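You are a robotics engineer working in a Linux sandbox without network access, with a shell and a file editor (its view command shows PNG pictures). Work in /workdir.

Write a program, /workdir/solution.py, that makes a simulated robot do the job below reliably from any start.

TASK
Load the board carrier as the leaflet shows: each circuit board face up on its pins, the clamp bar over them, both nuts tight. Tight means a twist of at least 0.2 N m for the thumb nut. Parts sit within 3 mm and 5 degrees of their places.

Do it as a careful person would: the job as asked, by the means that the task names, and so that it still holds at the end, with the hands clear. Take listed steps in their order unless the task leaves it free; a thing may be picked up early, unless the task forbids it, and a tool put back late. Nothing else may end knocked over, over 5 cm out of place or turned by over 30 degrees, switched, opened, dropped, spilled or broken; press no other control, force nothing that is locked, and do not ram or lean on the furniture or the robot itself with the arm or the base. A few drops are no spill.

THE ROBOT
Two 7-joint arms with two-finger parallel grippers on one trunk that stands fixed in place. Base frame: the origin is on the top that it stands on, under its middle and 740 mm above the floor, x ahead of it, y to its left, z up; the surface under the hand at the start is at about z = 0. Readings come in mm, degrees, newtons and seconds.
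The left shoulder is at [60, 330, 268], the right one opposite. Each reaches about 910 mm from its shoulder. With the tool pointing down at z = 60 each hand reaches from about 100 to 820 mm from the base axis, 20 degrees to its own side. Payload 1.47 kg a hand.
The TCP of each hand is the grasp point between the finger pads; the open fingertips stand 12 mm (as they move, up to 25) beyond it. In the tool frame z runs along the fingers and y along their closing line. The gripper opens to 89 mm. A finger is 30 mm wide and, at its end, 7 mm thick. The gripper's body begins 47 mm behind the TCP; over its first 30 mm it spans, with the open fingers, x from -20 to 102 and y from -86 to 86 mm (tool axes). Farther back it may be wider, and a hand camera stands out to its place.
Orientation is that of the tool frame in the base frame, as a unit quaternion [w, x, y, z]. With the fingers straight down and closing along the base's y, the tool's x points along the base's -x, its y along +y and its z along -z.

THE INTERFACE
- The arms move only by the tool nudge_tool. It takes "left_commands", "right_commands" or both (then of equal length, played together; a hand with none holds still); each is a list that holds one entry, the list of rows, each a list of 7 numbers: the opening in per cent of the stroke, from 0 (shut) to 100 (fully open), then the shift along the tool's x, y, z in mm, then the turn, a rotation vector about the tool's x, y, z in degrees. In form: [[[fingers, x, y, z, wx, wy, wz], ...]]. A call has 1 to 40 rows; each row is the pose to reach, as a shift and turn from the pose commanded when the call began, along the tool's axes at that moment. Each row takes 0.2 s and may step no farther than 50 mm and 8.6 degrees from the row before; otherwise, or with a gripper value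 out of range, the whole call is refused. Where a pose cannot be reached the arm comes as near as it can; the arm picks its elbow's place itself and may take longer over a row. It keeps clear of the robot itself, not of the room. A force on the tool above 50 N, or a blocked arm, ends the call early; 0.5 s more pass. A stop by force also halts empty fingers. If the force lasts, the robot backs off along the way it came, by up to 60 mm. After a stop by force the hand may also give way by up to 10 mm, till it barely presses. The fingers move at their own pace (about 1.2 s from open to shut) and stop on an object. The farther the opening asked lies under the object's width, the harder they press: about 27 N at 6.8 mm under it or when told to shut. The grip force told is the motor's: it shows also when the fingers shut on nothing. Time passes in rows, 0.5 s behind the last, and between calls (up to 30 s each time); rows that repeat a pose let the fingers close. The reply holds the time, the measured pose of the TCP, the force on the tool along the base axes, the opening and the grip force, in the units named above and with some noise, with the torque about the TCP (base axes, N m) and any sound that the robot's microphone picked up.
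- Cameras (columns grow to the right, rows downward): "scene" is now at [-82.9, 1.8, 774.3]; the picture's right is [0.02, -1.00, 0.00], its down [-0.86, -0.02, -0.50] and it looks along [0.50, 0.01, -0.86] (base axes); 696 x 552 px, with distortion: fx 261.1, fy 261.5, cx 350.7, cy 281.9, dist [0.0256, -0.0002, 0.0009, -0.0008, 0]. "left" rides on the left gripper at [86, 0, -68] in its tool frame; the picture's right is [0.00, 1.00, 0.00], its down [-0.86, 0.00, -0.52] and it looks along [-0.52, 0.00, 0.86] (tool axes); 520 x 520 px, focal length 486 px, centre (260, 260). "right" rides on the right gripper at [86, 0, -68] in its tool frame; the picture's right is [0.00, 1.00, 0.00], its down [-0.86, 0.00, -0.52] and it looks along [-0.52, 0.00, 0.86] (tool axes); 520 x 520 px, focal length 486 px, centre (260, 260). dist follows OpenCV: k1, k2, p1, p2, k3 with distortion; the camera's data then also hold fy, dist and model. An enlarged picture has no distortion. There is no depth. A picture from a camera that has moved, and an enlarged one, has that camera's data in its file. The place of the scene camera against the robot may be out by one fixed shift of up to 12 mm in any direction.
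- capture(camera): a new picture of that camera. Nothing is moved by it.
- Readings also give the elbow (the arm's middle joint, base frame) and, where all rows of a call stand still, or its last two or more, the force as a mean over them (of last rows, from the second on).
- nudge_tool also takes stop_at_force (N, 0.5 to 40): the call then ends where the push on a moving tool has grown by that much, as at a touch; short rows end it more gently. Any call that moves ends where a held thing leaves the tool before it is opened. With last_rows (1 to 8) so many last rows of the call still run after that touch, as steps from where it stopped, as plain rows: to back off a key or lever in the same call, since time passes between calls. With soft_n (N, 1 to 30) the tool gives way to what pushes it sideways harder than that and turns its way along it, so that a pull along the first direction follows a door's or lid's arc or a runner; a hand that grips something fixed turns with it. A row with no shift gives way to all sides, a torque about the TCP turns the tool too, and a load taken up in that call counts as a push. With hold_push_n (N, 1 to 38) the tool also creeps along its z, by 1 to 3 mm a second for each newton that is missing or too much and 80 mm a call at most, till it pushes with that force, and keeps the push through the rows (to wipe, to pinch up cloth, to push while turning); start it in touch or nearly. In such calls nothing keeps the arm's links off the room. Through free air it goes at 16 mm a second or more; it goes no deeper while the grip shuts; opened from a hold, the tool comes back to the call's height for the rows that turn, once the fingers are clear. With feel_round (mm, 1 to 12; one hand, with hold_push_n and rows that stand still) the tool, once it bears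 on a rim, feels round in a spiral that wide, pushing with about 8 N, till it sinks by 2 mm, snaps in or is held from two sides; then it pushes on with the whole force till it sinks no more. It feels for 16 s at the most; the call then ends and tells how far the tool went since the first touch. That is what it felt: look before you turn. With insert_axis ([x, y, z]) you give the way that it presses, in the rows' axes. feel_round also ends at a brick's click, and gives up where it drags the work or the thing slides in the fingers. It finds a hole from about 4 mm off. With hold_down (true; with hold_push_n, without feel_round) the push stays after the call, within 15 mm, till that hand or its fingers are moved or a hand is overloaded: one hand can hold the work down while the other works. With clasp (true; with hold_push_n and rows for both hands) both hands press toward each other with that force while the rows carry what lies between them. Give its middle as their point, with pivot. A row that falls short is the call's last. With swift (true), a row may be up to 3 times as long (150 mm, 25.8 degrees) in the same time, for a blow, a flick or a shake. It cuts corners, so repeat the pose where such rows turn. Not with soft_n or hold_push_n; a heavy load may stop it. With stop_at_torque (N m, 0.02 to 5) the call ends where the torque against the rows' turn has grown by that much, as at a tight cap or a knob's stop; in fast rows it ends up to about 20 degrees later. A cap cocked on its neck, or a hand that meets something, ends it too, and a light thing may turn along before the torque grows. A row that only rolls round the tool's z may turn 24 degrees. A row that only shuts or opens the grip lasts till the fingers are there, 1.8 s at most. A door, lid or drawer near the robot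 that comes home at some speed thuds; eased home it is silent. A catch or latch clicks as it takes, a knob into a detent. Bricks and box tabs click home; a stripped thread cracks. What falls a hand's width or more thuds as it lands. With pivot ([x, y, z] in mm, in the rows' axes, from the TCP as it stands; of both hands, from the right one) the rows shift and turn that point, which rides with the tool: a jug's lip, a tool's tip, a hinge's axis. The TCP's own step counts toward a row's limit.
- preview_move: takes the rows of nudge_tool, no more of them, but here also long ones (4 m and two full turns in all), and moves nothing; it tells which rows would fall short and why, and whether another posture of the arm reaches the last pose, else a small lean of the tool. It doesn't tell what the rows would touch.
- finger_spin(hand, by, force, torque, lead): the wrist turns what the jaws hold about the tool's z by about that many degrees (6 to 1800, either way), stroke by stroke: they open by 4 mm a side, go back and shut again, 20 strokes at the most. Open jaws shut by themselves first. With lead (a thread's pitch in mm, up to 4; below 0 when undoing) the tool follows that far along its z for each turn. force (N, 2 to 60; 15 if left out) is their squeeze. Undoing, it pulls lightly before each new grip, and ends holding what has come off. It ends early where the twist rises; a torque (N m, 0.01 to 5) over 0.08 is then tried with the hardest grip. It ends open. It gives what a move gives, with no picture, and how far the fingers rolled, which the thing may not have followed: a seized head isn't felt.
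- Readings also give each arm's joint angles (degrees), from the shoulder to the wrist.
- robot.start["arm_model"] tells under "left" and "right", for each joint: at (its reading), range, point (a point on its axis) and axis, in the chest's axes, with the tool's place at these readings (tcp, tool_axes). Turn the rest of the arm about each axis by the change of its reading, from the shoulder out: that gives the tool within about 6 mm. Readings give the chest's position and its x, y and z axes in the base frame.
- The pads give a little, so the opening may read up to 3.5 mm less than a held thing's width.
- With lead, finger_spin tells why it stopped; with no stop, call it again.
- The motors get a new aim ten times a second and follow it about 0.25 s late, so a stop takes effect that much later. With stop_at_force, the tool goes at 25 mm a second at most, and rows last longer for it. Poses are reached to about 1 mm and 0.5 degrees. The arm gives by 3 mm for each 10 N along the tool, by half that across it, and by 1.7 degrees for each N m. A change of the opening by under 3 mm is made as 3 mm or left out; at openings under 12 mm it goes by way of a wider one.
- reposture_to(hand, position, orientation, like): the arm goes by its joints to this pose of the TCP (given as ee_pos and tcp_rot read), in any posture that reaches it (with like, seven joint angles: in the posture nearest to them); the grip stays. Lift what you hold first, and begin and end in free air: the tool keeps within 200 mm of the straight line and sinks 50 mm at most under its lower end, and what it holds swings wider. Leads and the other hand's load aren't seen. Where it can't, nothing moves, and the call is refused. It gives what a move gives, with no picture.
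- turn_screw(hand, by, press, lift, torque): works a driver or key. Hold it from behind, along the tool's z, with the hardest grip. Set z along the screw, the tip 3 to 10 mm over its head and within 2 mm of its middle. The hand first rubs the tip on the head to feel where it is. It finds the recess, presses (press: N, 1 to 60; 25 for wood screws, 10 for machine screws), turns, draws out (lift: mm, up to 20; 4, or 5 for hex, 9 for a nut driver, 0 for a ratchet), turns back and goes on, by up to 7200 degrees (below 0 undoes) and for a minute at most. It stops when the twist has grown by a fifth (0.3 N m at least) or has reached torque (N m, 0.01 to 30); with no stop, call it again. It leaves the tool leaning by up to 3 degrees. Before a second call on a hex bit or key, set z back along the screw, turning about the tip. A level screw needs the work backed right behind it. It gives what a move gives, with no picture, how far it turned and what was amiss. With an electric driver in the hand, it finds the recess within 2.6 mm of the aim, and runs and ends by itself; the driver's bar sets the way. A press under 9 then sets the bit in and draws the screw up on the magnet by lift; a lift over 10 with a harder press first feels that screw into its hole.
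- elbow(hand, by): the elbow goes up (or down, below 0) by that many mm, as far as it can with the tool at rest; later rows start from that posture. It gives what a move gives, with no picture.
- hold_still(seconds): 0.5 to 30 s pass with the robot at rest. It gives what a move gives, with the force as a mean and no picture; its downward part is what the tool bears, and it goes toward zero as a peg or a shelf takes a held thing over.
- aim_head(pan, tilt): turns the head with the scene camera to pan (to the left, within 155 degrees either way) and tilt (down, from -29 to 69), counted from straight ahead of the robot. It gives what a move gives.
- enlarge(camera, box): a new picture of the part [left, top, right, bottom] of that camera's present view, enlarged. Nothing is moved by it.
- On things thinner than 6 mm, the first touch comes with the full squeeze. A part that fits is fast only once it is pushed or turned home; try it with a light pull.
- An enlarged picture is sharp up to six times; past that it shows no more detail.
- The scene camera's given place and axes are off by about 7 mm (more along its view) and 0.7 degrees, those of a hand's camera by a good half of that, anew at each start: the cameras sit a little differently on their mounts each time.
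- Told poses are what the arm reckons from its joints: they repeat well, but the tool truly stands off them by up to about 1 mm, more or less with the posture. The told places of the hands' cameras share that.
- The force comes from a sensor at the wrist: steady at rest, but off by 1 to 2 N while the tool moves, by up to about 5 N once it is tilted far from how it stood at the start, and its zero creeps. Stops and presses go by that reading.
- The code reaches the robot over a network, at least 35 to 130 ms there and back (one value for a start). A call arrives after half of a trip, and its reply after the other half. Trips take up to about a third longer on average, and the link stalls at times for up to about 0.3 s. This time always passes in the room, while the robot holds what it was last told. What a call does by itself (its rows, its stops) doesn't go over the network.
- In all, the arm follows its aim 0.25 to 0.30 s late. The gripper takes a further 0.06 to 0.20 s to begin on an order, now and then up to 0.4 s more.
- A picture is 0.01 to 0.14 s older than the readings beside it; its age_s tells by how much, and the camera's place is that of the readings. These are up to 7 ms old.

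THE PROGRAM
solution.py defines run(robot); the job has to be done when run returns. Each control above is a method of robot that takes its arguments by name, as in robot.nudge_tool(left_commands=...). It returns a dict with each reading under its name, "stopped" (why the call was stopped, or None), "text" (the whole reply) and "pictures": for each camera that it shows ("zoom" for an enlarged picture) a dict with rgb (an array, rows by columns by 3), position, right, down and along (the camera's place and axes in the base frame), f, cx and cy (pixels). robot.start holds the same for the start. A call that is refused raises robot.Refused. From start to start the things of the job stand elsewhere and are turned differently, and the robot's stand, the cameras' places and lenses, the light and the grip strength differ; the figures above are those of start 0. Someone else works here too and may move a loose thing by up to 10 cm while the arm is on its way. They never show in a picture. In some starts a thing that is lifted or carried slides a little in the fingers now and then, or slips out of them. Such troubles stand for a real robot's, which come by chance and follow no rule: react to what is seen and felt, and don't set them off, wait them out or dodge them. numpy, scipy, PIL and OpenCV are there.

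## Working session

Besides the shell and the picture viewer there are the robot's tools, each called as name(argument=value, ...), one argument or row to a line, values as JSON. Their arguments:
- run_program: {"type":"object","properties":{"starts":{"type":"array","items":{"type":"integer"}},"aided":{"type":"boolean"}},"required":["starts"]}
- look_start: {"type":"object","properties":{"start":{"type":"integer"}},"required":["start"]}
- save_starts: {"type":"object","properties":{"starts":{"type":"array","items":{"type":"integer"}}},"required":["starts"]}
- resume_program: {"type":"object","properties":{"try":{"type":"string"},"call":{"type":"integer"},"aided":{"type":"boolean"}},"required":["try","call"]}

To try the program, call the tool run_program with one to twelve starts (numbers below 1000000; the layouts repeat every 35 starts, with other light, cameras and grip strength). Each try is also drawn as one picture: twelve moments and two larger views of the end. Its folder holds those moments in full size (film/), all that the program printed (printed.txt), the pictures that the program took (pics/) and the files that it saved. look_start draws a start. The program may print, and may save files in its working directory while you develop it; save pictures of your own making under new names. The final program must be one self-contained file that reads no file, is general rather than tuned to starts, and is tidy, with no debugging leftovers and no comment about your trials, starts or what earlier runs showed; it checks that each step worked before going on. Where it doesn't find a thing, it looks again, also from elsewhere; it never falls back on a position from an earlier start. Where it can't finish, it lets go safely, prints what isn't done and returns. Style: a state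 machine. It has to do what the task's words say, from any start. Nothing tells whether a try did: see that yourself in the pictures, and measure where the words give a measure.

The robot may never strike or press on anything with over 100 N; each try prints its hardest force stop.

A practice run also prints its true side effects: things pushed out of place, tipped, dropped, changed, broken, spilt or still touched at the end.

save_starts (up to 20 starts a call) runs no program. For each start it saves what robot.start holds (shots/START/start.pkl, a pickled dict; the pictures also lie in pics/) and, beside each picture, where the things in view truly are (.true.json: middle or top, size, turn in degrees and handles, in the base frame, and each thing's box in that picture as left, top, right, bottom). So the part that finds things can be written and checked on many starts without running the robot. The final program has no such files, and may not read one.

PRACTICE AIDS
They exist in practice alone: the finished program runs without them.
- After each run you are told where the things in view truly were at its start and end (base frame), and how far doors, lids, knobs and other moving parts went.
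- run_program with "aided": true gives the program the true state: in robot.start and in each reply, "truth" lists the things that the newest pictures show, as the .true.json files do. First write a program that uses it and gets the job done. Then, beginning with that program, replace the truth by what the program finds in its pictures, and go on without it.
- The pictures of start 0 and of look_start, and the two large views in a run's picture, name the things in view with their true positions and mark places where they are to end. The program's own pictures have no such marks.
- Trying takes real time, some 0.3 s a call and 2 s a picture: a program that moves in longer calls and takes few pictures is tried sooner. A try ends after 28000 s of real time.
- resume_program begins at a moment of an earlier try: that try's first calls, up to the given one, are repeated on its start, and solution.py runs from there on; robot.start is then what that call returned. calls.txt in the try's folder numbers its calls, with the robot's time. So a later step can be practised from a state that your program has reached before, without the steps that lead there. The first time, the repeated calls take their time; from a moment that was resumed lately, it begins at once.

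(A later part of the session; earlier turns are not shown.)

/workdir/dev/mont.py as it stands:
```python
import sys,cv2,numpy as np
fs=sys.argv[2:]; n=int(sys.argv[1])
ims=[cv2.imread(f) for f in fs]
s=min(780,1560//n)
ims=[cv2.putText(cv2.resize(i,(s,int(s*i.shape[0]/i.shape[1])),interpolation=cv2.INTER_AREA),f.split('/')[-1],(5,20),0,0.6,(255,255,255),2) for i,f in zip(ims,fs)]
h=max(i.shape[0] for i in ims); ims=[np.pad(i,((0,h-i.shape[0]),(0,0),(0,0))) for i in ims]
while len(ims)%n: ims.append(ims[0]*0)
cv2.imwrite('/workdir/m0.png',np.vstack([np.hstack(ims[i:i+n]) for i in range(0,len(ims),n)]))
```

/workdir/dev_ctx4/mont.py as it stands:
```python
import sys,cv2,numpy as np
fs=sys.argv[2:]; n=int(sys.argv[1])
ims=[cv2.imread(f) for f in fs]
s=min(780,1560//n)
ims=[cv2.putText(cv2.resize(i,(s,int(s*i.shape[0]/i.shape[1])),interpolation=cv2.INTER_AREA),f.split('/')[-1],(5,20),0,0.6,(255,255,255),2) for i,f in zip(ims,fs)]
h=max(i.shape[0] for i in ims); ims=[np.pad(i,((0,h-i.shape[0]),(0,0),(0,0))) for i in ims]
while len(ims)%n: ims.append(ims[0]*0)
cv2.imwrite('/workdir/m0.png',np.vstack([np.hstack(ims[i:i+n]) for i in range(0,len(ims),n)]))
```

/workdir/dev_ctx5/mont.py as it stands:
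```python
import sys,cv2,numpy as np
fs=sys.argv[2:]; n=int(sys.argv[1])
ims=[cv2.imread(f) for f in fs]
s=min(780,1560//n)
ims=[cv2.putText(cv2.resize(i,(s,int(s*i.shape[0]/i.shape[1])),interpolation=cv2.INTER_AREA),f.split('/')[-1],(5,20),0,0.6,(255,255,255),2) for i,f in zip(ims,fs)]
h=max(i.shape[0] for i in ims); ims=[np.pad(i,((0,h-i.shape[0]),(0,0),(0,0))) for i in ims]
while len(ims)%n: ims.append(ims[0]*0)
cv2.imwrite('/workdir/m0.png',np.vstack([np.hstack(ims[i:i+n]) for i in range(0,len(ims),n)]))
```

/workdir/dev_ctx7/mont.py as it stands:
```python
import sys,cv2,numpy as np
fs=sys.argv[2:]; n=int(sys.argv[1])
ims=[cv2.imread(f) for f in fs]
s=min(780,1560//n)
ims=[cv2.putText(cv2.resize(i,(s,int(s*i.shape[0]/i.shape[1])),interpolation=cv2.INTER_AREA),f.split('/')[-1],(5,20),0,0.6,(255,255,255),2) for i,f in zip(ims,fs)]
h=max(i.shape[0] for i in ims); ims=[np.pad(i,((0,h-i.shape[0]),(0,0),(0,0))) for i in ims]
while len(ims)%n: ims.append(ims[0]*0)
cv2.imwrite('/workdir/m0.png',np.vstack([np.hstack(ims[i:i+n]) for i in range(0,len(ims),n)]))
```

run_program(
  starts=[142,145,147,148,150,155,158,160,162,166,171,174],
)

```text
start 142: the program ran to its end; ended at 652 s after 399 calls; force stops 0; side effects: none; picture: runs/030_start142/film.png
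truly, at the start (base frame, mm): board carrier middle [292.0, -9.0, 20.0], turned -92.0 degrees; narrow circuit board middle [332.0, 302.0, 16.0], turned -90.0 degrees; large circuit board middle [186.0, -331.0, 16.0], turned -59.0 degrees; small circuit board middle [236.0, 302.0, 16.0], turned -90.0 degrees; square circuit board middle [332.0, 218.0, 16.0], turned -90.0 degrees; square circuit board middle [269.0, -282.0, 16.0], turned 121.0 degrees; narrow circuit board middle [229.0, -403.0, 16.0], turned 121.0 degrees; large circuit board middle [236.0, 218.0, 16.0], turned 90.0 degrees; small circuit board middle [312.0, -354.0, 16.0], turned 121.0 degrees; clamp bar middle [472.0, -97.0, 6.0], turned 89.0 degrees; thumb nut middle [348.0, 413.0, 9.0], turned 153.0 degrees; thumb nut middle [441.0, -294.0, 9.0], turned 113.0 degrees; leaflet middle [615.0, -39.0, 133.0], turned -91.0 degrees; board rest middle [249.0, -343.0, 8.0], turned -59.0 degrees; board rest middle [284.0, 260.0, 8.0], turned -90.0 degrees
truly, at the end (base frame, mm): board carrier middle [292.0, -9.0, 20.0], turned -92.0 degrees; narrow circuit board middle [340.0, 99.0, 22.0], turned -92.0 degrees; large circuit board middle [337.0, 28.0, 22.0], turned -92.0 degrees; small circuit board middle [324.0, -41.0, 22.0], turned -92.0 degrees; square circuit board middle [322.0, -111.0, 22.0], turned -92.0 degrees; square circuit board middle [262.0, 93.0, 22.0], turned 88.0 degrees; narrow circuit board middle [249.0, 23.0, 22.0], turned 88.0 degrees; large circuit board middle [247.0, -46.0, 22.0], turned 88.0 degrees; small circuit board middle [256.0, -117.0, 22.0], turned 88.0 degrees; clamp bar middle [292.0, -9.0, 29.0], turned 88.0 degrees; thumb nut middle [296.0, 137.0, 44.0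], turned -161.0 degrees; thumb nut middle [287.0, -155.0, 43.0], turned 154.0 degrees
grasp: the left hand fell short: stopped in row 5 (left hand): the held thing left the tool; the commanded pose is now the measured one
The carrier is loaded.

start 145: the program ran to its end; ended at 773 s after 481 calls; force stops 0; side effects: none; picture: runs/030_start145/film.png
truly, at the start (base frame, mm): board carrier middle [212.0, 84.0, 20.0], turned 88.0 degrees; narrow circuit board middle [486.0, 409.0, 16.0], turned -99.0 degrees; large circuit board middle [320.0, -187.0, 16.0], turned -82.0 degrees; small circuit board middle [392.0, 423.0, 16.0], turned -99.0 degrees; square circuit board middle [474.0, 326.0, 16.0], turned -99.0 degrees; square circuit board middle [416.0, -173.0, 16.0], turned 98.0 degrees; narrow circuit board middle [332.0, -270.0, 16.0], turned 98.0 degrees; large circuit board middle [379.0, 340.0, 16.0], turned 81.0 degrees; small circuit board middle [427.0, -256.0, 16.0], turned 98.0 degrees; clamp bar middle [420.0, 81.0, 6.0], turned -114.0 degrees; thumb nut middle [158.0, 346.0, 9.0], turned -32.0 degrees; thumb nut middle [228.0, -154.0, 9.0], turned 15.0 degrees; board rest middle [374.0, -221.0, 8.0], turned -82.0 degrees; leaflet middle [625.0, 45.0, 133.0], turned -87.0 degrees; board rest middle [433.0, 374.0, 8.0], turned -99.0 degrees
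truly, at the end (base frame, mm): board carrier middle [212.0, 83.0, 20.0], turned 88.0 degrees; narrow circuit board middle [165.0, -24.0, 22.0], turned 88.0 degrees; large circuit board middle [167.0, 46.0, 22.0], turned 88.0 degrees; small circuit board middle [180.0, 115.0, 22.0], turned 88.0 degrees; square circuit board middle [182.0, 186.0, 22.0], turned 88.0 degrees; square circuit board middle [242.0, -18.0, 22.0], turned -92.0 degrees; narrow circuit board middle [255.0, 51.0, 22.0], turned -92.0 degrees; large circuit board middle [257.0, 121.0, 22.0], turned -92.0 degrees; small circuit board middle [249.0, 191.0, 22.0], turned -92.0 degrees; clamp bar middle [212.0, 84.0, 29.0], turned -92.0 degrees; thumb nut middle [217.0, 229.0, 43.0], turned 64.0 degrees; thumb nut middle [207.0, -62.0, 43.0], turned 106.0 degrees
The carrier is loaded.

start 147: the program ran to its end; ended at 732 s after 432 calls; force stops 0; side effects: none; picture: runs/030_start147/film.png
truly, at the start (base frame, mm): board carrier middle [257.0, 97.0, 20.0], turned 153.0 degrees; narrow circuit board middle [382.0, 402.0, 16.0], turned -90.0 degrees; large circuit board middle [259.0, -200.0, 16.0], turned -70.0 degrees; small circuit board middle [286.0, 402.0, 16.0], turned -90.0 degrees; square circuit board middle [382.0, 318.0, 16.0], turned -90.0 degrees; square circuit board middle [349.0, -167.0, 16.0], turned 110.0 degrees; narrow circuit board middle [287.0, -279.0, 16.0], turned 110.0 degrees; large circuit board middle [286.0, 318.0, 16.0], turned 90.0 degrees; small circuit board middle [378.0, -246.0, 16.0], turned 110.0 degrees; clamp bar middle [490.0, 94.0, 6.0], turned -86.0 degrees; thumb nut middle [538.0, 372.0, 9.0], turned 33.0 degrees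; thumb nut middle [534.0, -221.0, 9.0], turned -178.0 degrees; board rest middle [334.0, 360.0, 8.0], turned -90.0 degrees; board rest middle [318.0, -223.0, 8.0], turned -70.0 degrees; leaflet middle [650.0, 76.0, 133.0], turned -84.0 degrees
truly, at the end (base frame, mm): board carrier middle [257.0, 96.0, 20.0], turned 152.0 degrees; narrow circuit board middle [333.0, 6.0, 22.0], turned 152.0 degrees; large circuit board middle [271.0, 38.0, 22.0], turned 152.0 degrees; small circuit board middle [215.0, 81.0, 22.0], turned 153.0 degrees; square circuit board middle [152.0, 113.0, 22.0], turned 152.0 degrees; square circuit board middle [362.0, 78.0, 22.0], turned -27.0 degrees; narrow circuit board middle [305.0, 120.0, 22.0], turned -28.0 degrees; large circuit board middle [243.0, 153.0, 22.0], turned -28.0 degrees; small circuit board middle [176.0, 175.0, 22.0], turned -27.0 degrees; clamp bar middle [257.0, 95.0, 29.0], turned 152.0 degrees; thumb nut middle [128.0, 163.0, 43.0], turned 11.0 degrees; thumb nut middle [386.0, 28.0, 43.0], turned -53.0 degrees
grasp: the clamp bar doesn't come free
The carrier is loaded.

start 148: the program ran to its end; ended at 627 s after 376 calls; force stops 0; side effects: none; picture: runs/030_start148/film.png
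truly, at the start (base frame, mm): board carrier middle [285.0, 35.0, 20.0], turned -97.0 degrees; narrow circuit board middle [307.0, 401.0, 16.0], turned -87.0 degrees; large circuit board middle [211.0, -215.0, 16.0], turned -92.0 degrees; small circuit board middle [212.0, 395.0, 16.0], turned -87.0 degrees; square circuit board middle [312.0, 317.0, 16.0], turned -87.0 degrees; square circuit board middle [307.0, -219.0, 16.0], turned 88.0 degrees; narrow circuit board middle [208.0, -299.0, 16.0], turned 88.0 degrees; large circuit board middle [217.0, 311.0, 16.0], turned 93.0 degrees; small circuit board middle [304.0, -303.0, 16.0], turned 88.0 degrees; clamp bar middle [431.0, 64.0, 6.0], turned -88.0 degrees; thumb nut middle [492.0, 301.0, 9.0], turned 147.0 degrees; thumb nut middle [431.0, -185.0, 9.0], turned 1.0 degrees; leaflet middle [586.0, 12.0, 133.0], turned -87.0 degrees; board rest middle [258.0, -259.0, 8.0], turned -92.0 degrees; board rest middle [262.0, 356.0, 8.0], turned -87.0 degrees
truly, at the end (base frame, mm): board carrier middle [286.0, 34.0, 20.0], turned -96.0 degrees; narrow circuit board middle [342.0, 138.0, 22.0], turned -96.0 degrees; large circuit board middle [334.0, 68.0, 22.0], turned -97.0 degrees; small circuit board middle [316.0, 0.0, 22.0], turned -96.0 degrees; square circuit board middle [308.0, -70.0, 22.0], turned -97.0 degrees; square circuit board middle [265.0, 139.0, 22.0], turned 84.0 degrees; narrow circuit board middle [246.0, 70.0, 22.0], turned 84.0 degrees; large circuit board middle [238.0, 1.0, 22.0], turned 84.0 degrees; small circuit board middle [241.0, -71.0, 22.0], turned 84.0 degrees; clamp bar middle [287.0, 34.0, 28.0], turned -96.0 degrees; thumb nut middle [302.0, 179.0, 43.0], turned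 171.0 degrees; thumb nut middle [270.0, -111.0, 43.0], turned 111.0 degrees
The carrier is loaded.

start 150: the program ran to its end; ended at 819 s after 508 calls; force stops 0; side effects: none; picture: runs/030_start150/film.png
truly, at the start (base frame, mm): board carrier middle [272.0, 141.0, 20.0], turned -3.0 degrees; narrow circuit board middle [362.0, 507.0, 16.0], turned -89.0 degrees; large circuit board middle [195.0, -75.0, 16.0], turned -108.0 degrees; square circuit board middle [364.0, 423.0, 16.0], turned -89.0 degrees; square circuit board middle [287.0, -104.0, 16.0], turned 72.0 degrees; narrow circuit board middle [170.0, -155.0, 16.0], turned 72.0 degrees; small circuit board middle [261.0, -184.0, 16.0], turned 72.0 degrees; clamp bar middle [490.0, 176.0, 6.0], turned -91.0 degrees; thumb nut middle [312.0, 327.0, 9.0], turned -113.0 degrees; thumb nut middle [460.0, -52.0, 9.0], turned 143.0 degrees; leaflet middle [634.0, 203.0, 133.0], turned -87.0 degrees; board rest middle [315.0, 463.0, 8.0], turned -89.0 degrees; board rest middle [228.0, -130.0, 8.0], turned -108.0 degrees
truly, at the end (base frame, mm): board carrier middle [272.0, 141.0, 20.0], turned -3.0 degrees; narrow circuit board middle [165.0, 191.0, 22.0], turned -3.0 degrees; large circuit board middle [235.0, 187.0, 22.0], turned -3.0 degrees; small circuit board middle [304.0, 172.0, 22.0], turned -3.0 degrees; square circuit board middle [375.0, 168.0, 22.0], turned -3.0 degrees; square circuit board middle [169.0, 114.0, 22.0], turned 177.0 degrees; narrow circuit board middle [238.0, 98.0, 22.0], turned 177.0 degrees; large circuit board middle [308.0, 95.0, 22.0], turned 177.0 degrees; small circuit board middle [379.0, 101.0, 22.0], turned 177.0 degrees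; clamp bar middle [272.0, 141.0, 29.0], turned 177.0 degrees; thumb nut middle [126.0, 149.0, 44.0], turned 31.0 degrees; thumb nut middle [417.0, 132.0, 43.0], turned -156.0 degrees; leaflet middle [634.0, 203.0, 133.0], turned -87.0 degrees
carry: the left arm was stopped: stopped (left hand): the held thing left the tool; the commanded pose is now the measured one
grasp: the left hand fell short: stopped in row 5 (left hand): the held thing left the tool; the commanded pose is now the measured one
grasp: the first nut has been moved
approach: the first nut isn't where it was
The carrier is loaded.

start 155: the program ran to its end; ended at 586 s after 408 calls; force stops 0; side effects: none; picture: runs/030_start155/film.png
truly, at the start (base frame, mm): board carrier middle [248.0, -21.0, 20.0], turned 55.0 degrees; narrow circuit board middle [341.0, 347.0, 16.0], turned -84.0 degrees; large circuit board middle [321.0, -268.0, 16.0], turned -94.0 degrees; small circuit board middle [245.0, 337.0, 16.0], turned -84.0 degrees; square circuit board middle [349.0, 263.0, 16.0], turned -84.0 degrees; square circuit board middle [417.0, -274.0, 16.0], turned 86.0 degrees; narrow circuit board middle [316.0, -352.0, 16.0], turned 86.0 degrees; large circuit board middle [254.0, 254.0, 16.0], turned 96.0 degrees; small circuit board middle [412.0, -358.0, 16.0], turned 86.0 degrees; clamp bar middle [457.0, -21.0, 6.0], turned -90.0 degrees; thumb nut middle [522.0, -64.0, 9.0], turned -180.0 degrees; thumb nut middle [526.0, -304.0, 9.0], turned -41.0 degrees; leaflet middle [658.0, -19.0, 133.0], turned -88.0 degrees; board rest middle [297.0, 300.0, 8.0], turned -84.0 degrees; board rest middle [367.0, -313.0, 8.0], turned -94.0 degrees
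truly, at the end (base frame, mm): board carrier middle [248.0, -21.0, 20.0], turned 55.0 degrees; narrow circuit board middle [341.0, 347.0, 16.0], turned -84.0 degrees; large circuit board middle [321.0, -268.0, 16.0], turned -94.0 degrees; small circuit board middle [245.0, 337.0, 16.0], turned -84.0 degrees; square circuit board middle [349.0, 263.0, 16.0], turned -84.0 degrees; square circuit board middle [417.0, -274.0, 16.0], turned 86.0 degrees; narrow circuit board middle [316.0, -352.0, 16.0], turned 86.0 degrees; large circuit board middle [254.0, 254.0, 16.0], turned 96.0 degrees; small circuit board middle [412.0, -358.0, 16.0], turned 86.0 degrees; clamp bar middle [457.0, -21.0, 6.0], turned -90.0 degrees; thumb nut middle [522.0, -64.0, 9.0], turned -180.0 degrees; thumb nut middle [526.0, -304.0, 9.0], turned -41.0 degrees
calibrate: the left camera can't be calibrated
calibrate: the left camera can't be calibrated
calibrate: the left camera can't be calibrated
calibrate: the left camera can't be calibrated
calibrate: the left camera can't be calibrated
calibrate: the left camera can't be calibrated
calibrate: the left camera can't be calibrated
calibrate: the left camera can't be calibrated
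calibrate: the left camera can't be calibrated
calibrate: the left camera can't be calibrated
calibrate: the left camera can't be calibrated
calibrate: the left camera can't be calibrated
calibrate: the left camera can't be calibrated
Not done: the narrow board on pad 1 isn't in place; the large board on pad 2 isn't in place; the small board on pad 3 isn't in place; the square board on pad 4 isn't in place; the square board on pad 5 isn't in place; the narrow board on pad 6 isn't in place; the large board on pad 7 isn't in place; the small board on pad 8 isn't in place; the clamp bar isn't in place; the first nut isn't in place; the second nut isn't in place

start 158: the program ran to its end; ended at 632 s after 377 calls; force stops 0; side effects: none; picture: runs/030_start158/film.png
truly, at the start (base frame, mm): board carrier middle [367.0, 111.0, 20.0], turned 80.0 degrees; narrow circuit board middle [331.0, 445.0, 16.0], turned -116.0 degrees; large circuit board middle [312.0, -129.0, 16.0], turned -94.0 degrees; square circuit board middle [295.0, 370.0, 16.0], turned -116.0 degrees; square circuit board middle [408.0, -135.0, 16.0], turned 86.0 degrees; narrow circuit board middle [307.0, -213.0, 16.0], turned 86.0 degrees; small circuit board middle [403.0, -219.0, 16.0], turned 86.0 degrees; clamp bar middle [185.0, 127.0, 6.0], turned -100.0 degrees; thumb nut middle [518.0, 43.0, 9.0], turned -92.0 degrees; thumb nut middle [508.0, -179.0, 9.0], turned -144.0 degrees; board rest middle [270.0, 429.0, 8.0], turned -116.0 degrees; leaflet middle [663.0, 134.0, 133.0], turned -89.0 degrees; board rest middle [357.0, -174.0, 8.0], turned -94.0 degrees
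truly, at the end (base frame, mm): board carrier middle [366.0, 111.0, 20.0], turned 80.0 degrees; narrow circuit board middle [304.0, 12.0, 22.0], turned 80.0 degrees; large circuit board middle [316.0, 81.0, 22.0], turned 80.0 degrees; small circuit board middle [340.0, 148.0, 22.0], turned 80.0 degrees; square circuit board middle [352.0, 216.0, 22.0], turned 80.0 degrees; square circuit board middle [381.0, 6.0, 22.0], turned -100.0 degrees; narrow circuit board middle [404.0, 73.0, 22.0], turned -100.0 degrees; large circuit board middle [417.0, 142.0, 22.0], turned -100.0 degrees; small circuit board middle [418.0, 212.0, 22.0], turned -100.0 degrees; clamp bar middle [366.0, 112.0, 29.0], turned -100.0 degrees; thumb nut middle [393.0, 255.0, 43.0], turned -49.0 degrees; thumb nut middle [340.0, -33.0, 44.0], turned 15.0 degrees; leaflet middle [663.0, 134.0, 133.0], turned -89.0 degrees
The carrier is loaded.

start 160: the program ran to its end; ended at 612 s after 381 calls; force stops 0; side effects: none; picture: runs/030_start160/film.png
truly, at the start (base frame, mm): board carrier middle [320.0, -24.0, 20.0], turned -90.0 degrees; narrow circuit board middle [274.0, 338.0, 16.0], turned -72.0 degrees; large circuit board middle [209.0, -308.0, 16.0], turned -87.0 degrees; small circuit board middle [183.0, 308.0, 16.0], turned -72.0 degrees; square circuit board middle [300.0, 258.0, 16.0], turned -72.0 degrees; square circuit board middle [304.0, -303.0, 16.0], turned 93.0 degrees; narrow circuit board middle [213.0, -392.0, 16.0], turned 93.0 degrees; large circuit board middle [209.0, 228.0, 16.0], turned 108.0 degrees; small circuit board middle [309.0, -387.0, 16.0], turned 93.0 degrees; clamp bar middle [484.0, -34.0, 6.0], turned -99.0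 degrees; thumb nut middle [437.0, 305.0, 9.0], turned 62.0 degrees; thumb nut middle [442.0, -381.0, 9.0], turned -41.0 degrees; board rest middle [259.0, -347.0, 8.0], turned -87.0 degrees; leaflet middle [651.0, -21.0, 133.0], turned -94.0 degrees; board rest middle [241.0, 283.0, 8.0], turned -72.0 degrees
truly, at the end (base frame, mm): board carrier middle [320.0, -25.0, 20.0], turned -90.0 degrees; narrow circuit board middle [364.0, 85.0, 22.0], turned -90.0 degrees; large circuit board middle [364.0, 15.0, 22.0], turned -90.0 degrees; small circuit board middle [353.0, -55.0, 22.0], turned -90.0 degrees; square circuit board middle [354.0, -125.0, 22.0], turned -90.0 degrees; square circuit board middle [287.0, 76.0, 22.0], turned 90.0 degrees; narrow circuit board middle [276.0, 6.0, 22.0], turned 90.0 degrees; large circuit board middle [276.0, -64.0, 22.0], turned 90.0 degrees; small circuit board middle [288.0, -133.0, 22.0], turned 90.0 degrees; clamp bar middle [320.0, -24.0, 29.0], turned -90.0 degrees; thumb nut middle [319.0, 121.0, 44.0], turned 138.0 degrees; thumb nut middle [320.0, -171.0, 43.0], turned 19.0 degrees
The carrier is loaded.

start 162: the program ran to its end; ended at 679 s after 417 calls; force stops 0; side effects: none; picture: runs/030_start162/film.png
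truly, at the start (base frame, mm): board carrier middle [246.0, -35.0, 20.0], turned 143.0 degrees; narrow circuit board middle [409.0, 287.0, 16.0], turned -90.0 degrees; large circuit board middle [245.0, -286.0, 16.0], turned -96.0 degrees; small circuit board middle [313.0, 287.0, 16.0], turned -90.0 degrees; square circuit board middle [409.0, 203.0, 16.0], turned -90.0 degrees; square circuit board middle [340.0, -296.0, 16.0], turned 84.0 degrees; narrow circuit board middle [236.0, -370.0, 16.0], turned 84.0 degrees; large circuit board middle [313.0, 203.0, 16.0], turned 90.0 degrees; small circuit board middle [332.0, -379.0, 16.0], turned 84.0 degrees; clamp bar middle [465.0, -31.0, 6.0], turned -88.0 degrees; thumb nut middle [353.0, 393.0, 9.0], turned 180.0 degrees; thumb nut middle [516.0, -248.0, 9.0], turned -174.0 degrees; board rest middle [361.0, 245.0, 8.0], turned -90.0 degrees; leaflet middle [630.0, 56.0, 133.0], turned -96.0 degrees; board rest middle [288.0, -333.0, 8.0], turned -96.0 degrees
truly, at the end (base frame, mm): board carrier middle [245.0, -35.0, 20.0], turned 143.0 degrees; narrow circuit board middle [306.0, -136.0, 22.0], turned 143.0 degrees; large circuit board middle [250.0, -94.0, 22.0], turned 143.0 degrees; small circuit board middle [201.0, -43.0, 22.0], turned 143.0 degrees; square circuit board middle [145.0, -1.0, 22.0], turned 143.0 degrees; square circuit board middle [346.0, -70.0, 22.0], turned -37.0 degrees; narrow circuit board middle [297.0, -19.0, 22.0], turned -37.0 degrees; large circuit board middle [241.0, 23.0, 22.0], turned -37.0 degrees; small circuit board middle [178.0, 57.0, 22.0], turned -37.0 degrees; clamp bar middle [245.0, -35.0, 29.0], turned -37.0 degrees; thumb nut middle [129.0, 53.0,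 43.0], turned 101.0 degrees; thumb nut middle [362.0, -123.0, 44.0], turned -42.0 degrees
wind: there is no room to turn the second nut
The carrier is loaded.

start 166: the program ran to its end; ended at 671 s after 414 calls; force stops 0; side effects: none; picture: runs/030_start166/film.png
truly, at the start (base frame, mm): board carrier middle [254.0, -35.0, 20.0], turned -168.0 degrees; narrow circuit board middle [344.0, 242.0, 16.0], turned -101.0 degrees; large circuit board middle [269.0, -229.0, 16.0], turned -97.0 degrees; small circuit board middle [250.0, 260.0, 16.0], turned -101.0 degrees; square circuit board middle [328.0, 159.0, 16.0], turned -101.0 degrees; square circuit board middle [364.0, -240.0, 16.0], turned 83.0 degrees; narrow circuit board middle [259.0, -312.0, 16.0], turned 83.0 degrees; large circuit board middle [234.0, 178.0, 16.0], turned 79.0 degrees; small circuit board middle [355.0, -324.0, 16.0], turned 83.0 degrees; clamp bar middle [490.0, 39.0, 6.0], turned 101.0 degrees; thumb nut middle [475.0, 258.0, 9.0], turned -164.0 degrees; board rest middle [312.0, -276.0, 8.0], turned -97.0 degrees; leaflet middle [663.0, 54.0, 133.0], turned -91.0 degrees; board rest middle [289.0, 210.0, 8.0], turned -101.0 degrees
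truly, at the end (base frame, mm): board carrier middle [254.0, -35.0, 20.0], turned -168.0 degrees; narrow circuit board middle [370.0, -56.0, 22.0], turned -168.0 degrees; large circuit board middle [302.0, -70.0, 22.0], turned -168.0 degrees; small circuit board middle [231.0, -74.0, 22.0], turned -168.0 degrees; square circuit board middle [162.0, -88.0, 22.0], turned -168.0 degrees; square circuit board middle [347.0, 18.0, 22.0], turned 12.0 degrees; narrow circuit board middle [276.0, 15.0, 22.0], turned 12.0 degrees; large circuit board middle [207.0, 0.0, 22.0], turned 11.0 degrees; small circuit board middle [141.0, -25.0, 22.0], turned 12.0 degrees; clamp bar middle [254.0, -35.0, 29.0], turned -168.0 degrees; thumb nut middle [397.0, -5.0, 45.0], turned -37.0 degrees; thumb nut middle [211.0, -468.0, 9.0], turned 42.0 degrees
approach: the second nut isn't where it was
approach: the second nut seems out of reach
approach: the second nut seems out of reach
approach: the second nut seems out of reach
approach: the second nut isn't where it was
approach: the second nut seems out of reach
approach: the second nut seems out of reach
approach: the second nut seems out of reach
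approach: the second nut isn't where it was
approach: the second nut seems out of reach
approach: the second nut seems out of reach
approach: the second nut seems out of reach
approach: the second nut seems out of reach
Not done: the second nut isn't in place; the first nut isn't tight

start 171: the program ran to its end; ended at 634 s after 383 calls; force stops 0; side effects: none; picture: runs/030_start171/film.png
truly, at the start (base frame, mm): board carrier middle [217.0, 63.0, 20.0], turned -89.0 degrees; narrow circuit board middle [345.0, 392.0, 16.0], turned -126.0 degrees; large circuit board middle [246.0, -188.0, 16.0], turned -105.0 degrees; small circuit board middle [267.0, 448.0, 16.0], turned -126.0 degrees; square circuit board middle [296.0, 324.0, 16.0], turned -126.0 degrees; square circuit board middle [339.0, -212.0, 16.0], turned 75.0 degrees; narrow circuit board middle [225.0, -269.0, 16.0], turned 75.0 degrees; large circuit board middle [218.0, 380.0, 16.0], turned 54.0 degrees; small circuit board middle [318.0, -293.0, 16.0], turned 75.0 degrees; clamp bar middle [426.0, 75.0, 6.0], turned -90.0 degrees; thumb nut middle [365.0, 228.0, 9.0], turned 101.0 degrees; thumb nut middle [440.0, -201.0, 9.0], turned -126.0 degrees; leaflet middle [580.0, 90.0, 133.0], turned -97.0 degrees; board rest middle [282.0, 386.0, 8.0], turned -126.0 degrees; board rest middle [282.0, -240.0, 8.0], turned -105.0 degrees
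truly, at the end (base frame, mm): board carrier middle [217.0, 63.0, 20.0], turned -89.0 degrees; narrow circuit board middle [259.0, 172.0, 22.0], turned -89.0 degrees; large circuit board middle [261.0, 102.0, 22.0], turned -89.0 degrees; small circuit board middle [251.0, 32.0, 22.0], turned -89.0 degrees; square circuit board middle [252.0, -38.0, 22.0], turned -89.0 degrees; square circuit board middle [183.0, 163.0, 22.0], turned 91.0 degrees; narrow circuit board middle [173.0, 93.0, 22.0], turned 91.0 degrees; large circuit board middle [174.0, 23.0, 22.0], turned 91.0 degrees; small circuit board middle [186.0, -46.0, 22.0], turned 91.0 degrees; clamp bar middle [218.0, 62.0, 29.0], turned -89.0 degrees; thumb nut middle [215.0, 209.0, 43.0], turned -132.0 degrees; thumb nut middle [219.0, -83.0, 43.0], turned -27.0 degrees; leaflet middle [580.0, 90.0, 133.0], turned -97.0 degrees
The carrier is loaded.

start 174: the program ran to its end; ended at 611 s after 362 calls; force stops 0; side effects: none; picture: runs/030_start174/film.png
truly, at the start (base frame, mm): board carrier middle [258.0, 120.0, 20.0], turned -100.0 degrees; narrow circuit board middle [335.0, 489.0, 16.0], turned -74.0 degrees; large circuit board middle [236.0, -118.0, 16.0], turned -90.0 degrees; small circuit board middle [243.0, 463.0, 16.0], turned -74.0 degrees; square circuit board middle [358.0, 409.0, 16.0], turned -74.0 degrees; square circuit board middle [332.0, -118.0, 16.0], turned 90.0 degrees; narrow circuit board middle [236.0, -202.0, 16.0], turned 90.0 degrees; large circuit board middle [266.0, 382.0, 16.0], turned 106.0 degrees; small circuit board middle [332.0, -202.0, 16.0], turned 90.0 degrees; clamp bar middle [418.0, 66.0, 6.0], turned -90.0 degrees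; thumb nut middle [484.0, 355.0, 9.0], turned 46.0 degrees; thumb nut middle [417.0, -273.0, 9.0], turned -75.0 degrees; leaflet middle [577.0, 3.0, 133.0], turned -95.0 degrees; board rest middle [300.0, 436.0, 8.0], turned -74.0 degrees; board rest middle [284.0, -160.0, 8.0], turned -90.0 degrees
truly, at the end (base frame, mm): board carrier middle [258.0, 120.0, 20.0], turned -100.0 degrees; narrow circuit board middle [320.0, 220.0, 22.0], turned -100.0 degrees; large circuit board middle [308.0, 151.0, 22.0], turned -100.0 degrees; small circuit board middle [285.0, 84.0, 22.0], turned -100.0 degrees; square circuit board middle [273.0, 15.0, 22.0], turned -100.0 degrees; square circuit board middle [243.0, 225.0, 22.0], turned 80.0 degrees; narrow circuit board middle [220.0, 158.0, 22.0], turned 80.0 degrees; large circuit board middle [208.0, 89.0, 22.0], turned 80.0 degrees; small circuit board middle [207.0, 19.0, 22.0], turned 80.0 degrees; clamp bar middle [258.0, 120.0, 28.0], turned -100.0 degrees; thumb nut middle [283.0, 264.0, 43.0], turned 121.0 degrees; thumb nut middle [232.0, -24.0, 43.0], turned 29.0 degrees
The carrier is loaded.
```

```bash
cd /workdir; grep -n "fit carrier\|mount" runs/030_start155/log.txt | head -24 | cut -c1-150; grep -h "fit carrier v0\(05\|09\)" runs/030_*/log.txt runs/029*/log.txt| cut -c1-130; python dev/mont.py 3 $(ls runs/030_start155/v*carrier.jpg | head -6)
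```

```text
4:   fit carrier v003_scene [244.15 -12.04   7.75] yaw 54.83 tilt 0.53 score 1.00 seen 1.00
15:   fit carrier v005_right [248.59 -21.07  11.  ] yaw 55.05 tilt 0.02 score 0.99 seen 0.99
16:   mount right [ 0.56  0.97 -0.19  0.16  0.    0.02]
26:   fit carrier v009_left [238.56 -19.8   11.  ] yaw 55.12 tilt 0.01 score 0.61 seen 0.98
27:   mount left [-3.29  0.82 -4.97 -0.33  0.27  0.33]
32:   fit carrier v015_scene [244.56 -12.49   7.56] yaw 54.81 tilt 0.49 score 1.00 seen 1.00
43:   fit carrier v017_right [248.48 -20.98  11.  ] yaw 55.04 tilt 0.02 score 0.99 seen 1.00
44:   mount right [ 0.57  0.97 -0.16  0.16 -0.01  0.03]
55:   fit carrier v021_left [238.56 -19.93  11.  ] yaw 55.15 tilt 0.01 score 0.61 seen 0.99
56:   mount left [-3.44  0.91 -4.86 -0.32  0.3   0.3 ]
61:   fit carrier v027_scene [244.7  -12.85   7.43] yaw 54.81 tilt 0.48 score 1.00 seen 1.00
72:   fit carrier v029_right [248.64 -20.94  11.  ] yaw 55.08 tilt 0.02 score 0.99 seen 1.00
73:   mount right [ 0.41  0.98 -0.15  0.16  0.01 -0.  ]
84:   fit carrier v033_left [238.37 -19.89  11.  ] yaw 55.15 tilt 0.01 score 0.62 seen 0.99
85:   mount left [-3.34  0.68 -4.89 -0.35  0.29  0.3 ]
90:   fit carrier v039_scene [244.24 -12.02   7.97] yaw 54.83 tilt 0.54 score 1.00 seen 1.00
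101:   fit carrier v041_right [248.6  -20.96  11.  ] yaw 55.13 tilt 0.01 score 1.00 seen 1.00
102:   mount right [ 0.34  1.03 -0.16  0.16  0.04 -0.03]
113:   fit carrier v045_left [238.6  -19.96  11.  ] yaw 55.13 tilt 0.00 score 0.62 seen 1.00
114:   mount left [-3.51  0.88 -4.9  -0.34  0.3   0.32]
119:   fit carrier v051_scene [244.44 -12.49   7.63] yaw 54.82 tilt 0.50 score 1.00 seen 1.00
130:   fit carrier v053_right [248.61 -21.02  11.  ] yaw 55.05 tilt 0.02 score 1.00 seen 1.00
131:   mount right [ 0.62  0.98 -0.1   0.16 -0.02  0.02]
141:   fit carrier v057_left [238.39 -19.93  11.  ] yaw 55.10 tilt 0.01 score 0.62 seen 1.00
   fit carrier v005_right [291.14  -8.56  11.  ] yaw -91.48 tilt 0.01 score 0.99 seen 0.97
   fit carrier v009_left [291.51  -8.34  11.  ] yaw -91.77 tilt 0.03 score 1.00 seen 0.98
   fit carrier v005_right [212.22  83.83  11.  ] yaw 88.18 tilt 0.02 score 0.99 seen 1.00
   fit carrier v009_left [212.18  83.31  11.  ] yaw 87.96 tilt 0.01 score 0.99 seen 1.00
   fit carrier v005_right [257.46  96.5   11.  ] yaw 152.47 tilt 0.01 score 0.99 seen 0.97
   fit carrier v009_left [257.01  96.54  11.  ] yaw 152.76 tilt 0.01 score 0.99 seen 0.98
   fit carrier v005_right [285.45  34.8   11.  ] yaw -96.36 tilt 0.01 score 0.99 seen 0.98
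   fit carrier v009_left [285.53  35.28  11.  ] yaw -96.50 tilt 0.01 score 0.99 seen 0.98
   fit carrier v005_right [271.76 141.15  11.  ] yaw -3.49 tilt 0.00 score 1.00 seen 1.00
   fit carrier v009_left [271.57 140.64  11.  ] yaw -3.37 tilt 0.00 score 0.99 seen 0.98
   fit carrier v005_right [248.59 -21.07  11.  ] yaw 55.05 tilt 0.02 score 0.99 seen 0.99
   fit carrier v009_left [238.56 -19.8   11.  ] yaw 55.12 tilt 0.01 score 0.61 seen 0.98
   fit carrier v005_right [366.7 111.1  11. ] yaw 79.57 tilt 0.01 score 0.99 seen 0.98
   fit carrier v009_left [366.71 110.81  11.  ] yaw 80.02 tilt 0.01 score 0.98 seen 0.98
   fit carrier v005_right [319.97 -24.74  11.  ] yaw -89.49 tilt 0.01 score 1.00 seen 0.99
   fit carrier v009_left [319.92 -24.29  11.  ] yaw -90.02 tilt 0.01 score 0.99 seen 0.99
   fit carrier v009_right [245.58 -34.54  11.  ] yaw 143.26 tilt 0.00 score 1.00 seen 0.97
   fit carrier v005_right [254.71 -35.5   11.  ] yaw -168.07 tilt 0.02 score 0.99 seen 0.98
   fit carrier v009_left [254.38 -33.99  11.  ] yaw -168.21 tilt 0.03 score 0.99 seen 0.99
   fit carrier v005_right [217.04  62.79  11.  ] yaw -88.99 tilt 0.02 score 0.99 seen 1.00
   fit carrier v009_left [216.66  62.44  11.  ] yaw -89.50 tilt 0.00 score 0.99 seen 0.99
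   fit carrier v005_right [257.25 121.33  11.  ] yaw -99.82 tilt 0.02 score 0.98 seen 1.00
   fit carrier v009_left [257.51 120.77  11.  ] yaw -100.23 tilt 0.03 score 0.99 seen 0.98
   fit carrier v005_right [348.72  30.01  11.  ] yaw -91.23 tilt 0.01 score 1.00 seen 0.98
   fit carrier v009_left [348.78  29.84  11.  ] yaw -91.29 tilt 0.01 score 1.00 seen 0.98
   fit carrier v005_right [285.2   17.58  11.  ] yaw -82.95 tilt 0.00 score 1.00 seen 0.98
   fit carrier v009_left [285.25  17.13  11.  ] yaw -82.84 tilt 0.01 score 0.99 seen 0.98
   fit carrier v005_right [301.94 112.55  11.  ] yaw -95.10 tilt 0.02 score 0.99 seen 1.00
   fit carrier v009_left [303.   112.35  11.  ] yaw -95.16 tilt 0.01 score 0.99 seen 0.99
   fit carrier v005_right [273.25 -30.85  11.  ] yaw -96.65 tilt 0.01 score 0.99 seen 0.98
   fit carrier v009_left [273.72 -30.68  11.  ] yaw -97.16 tilt 0.01 score 0.99 seen 0.98
```

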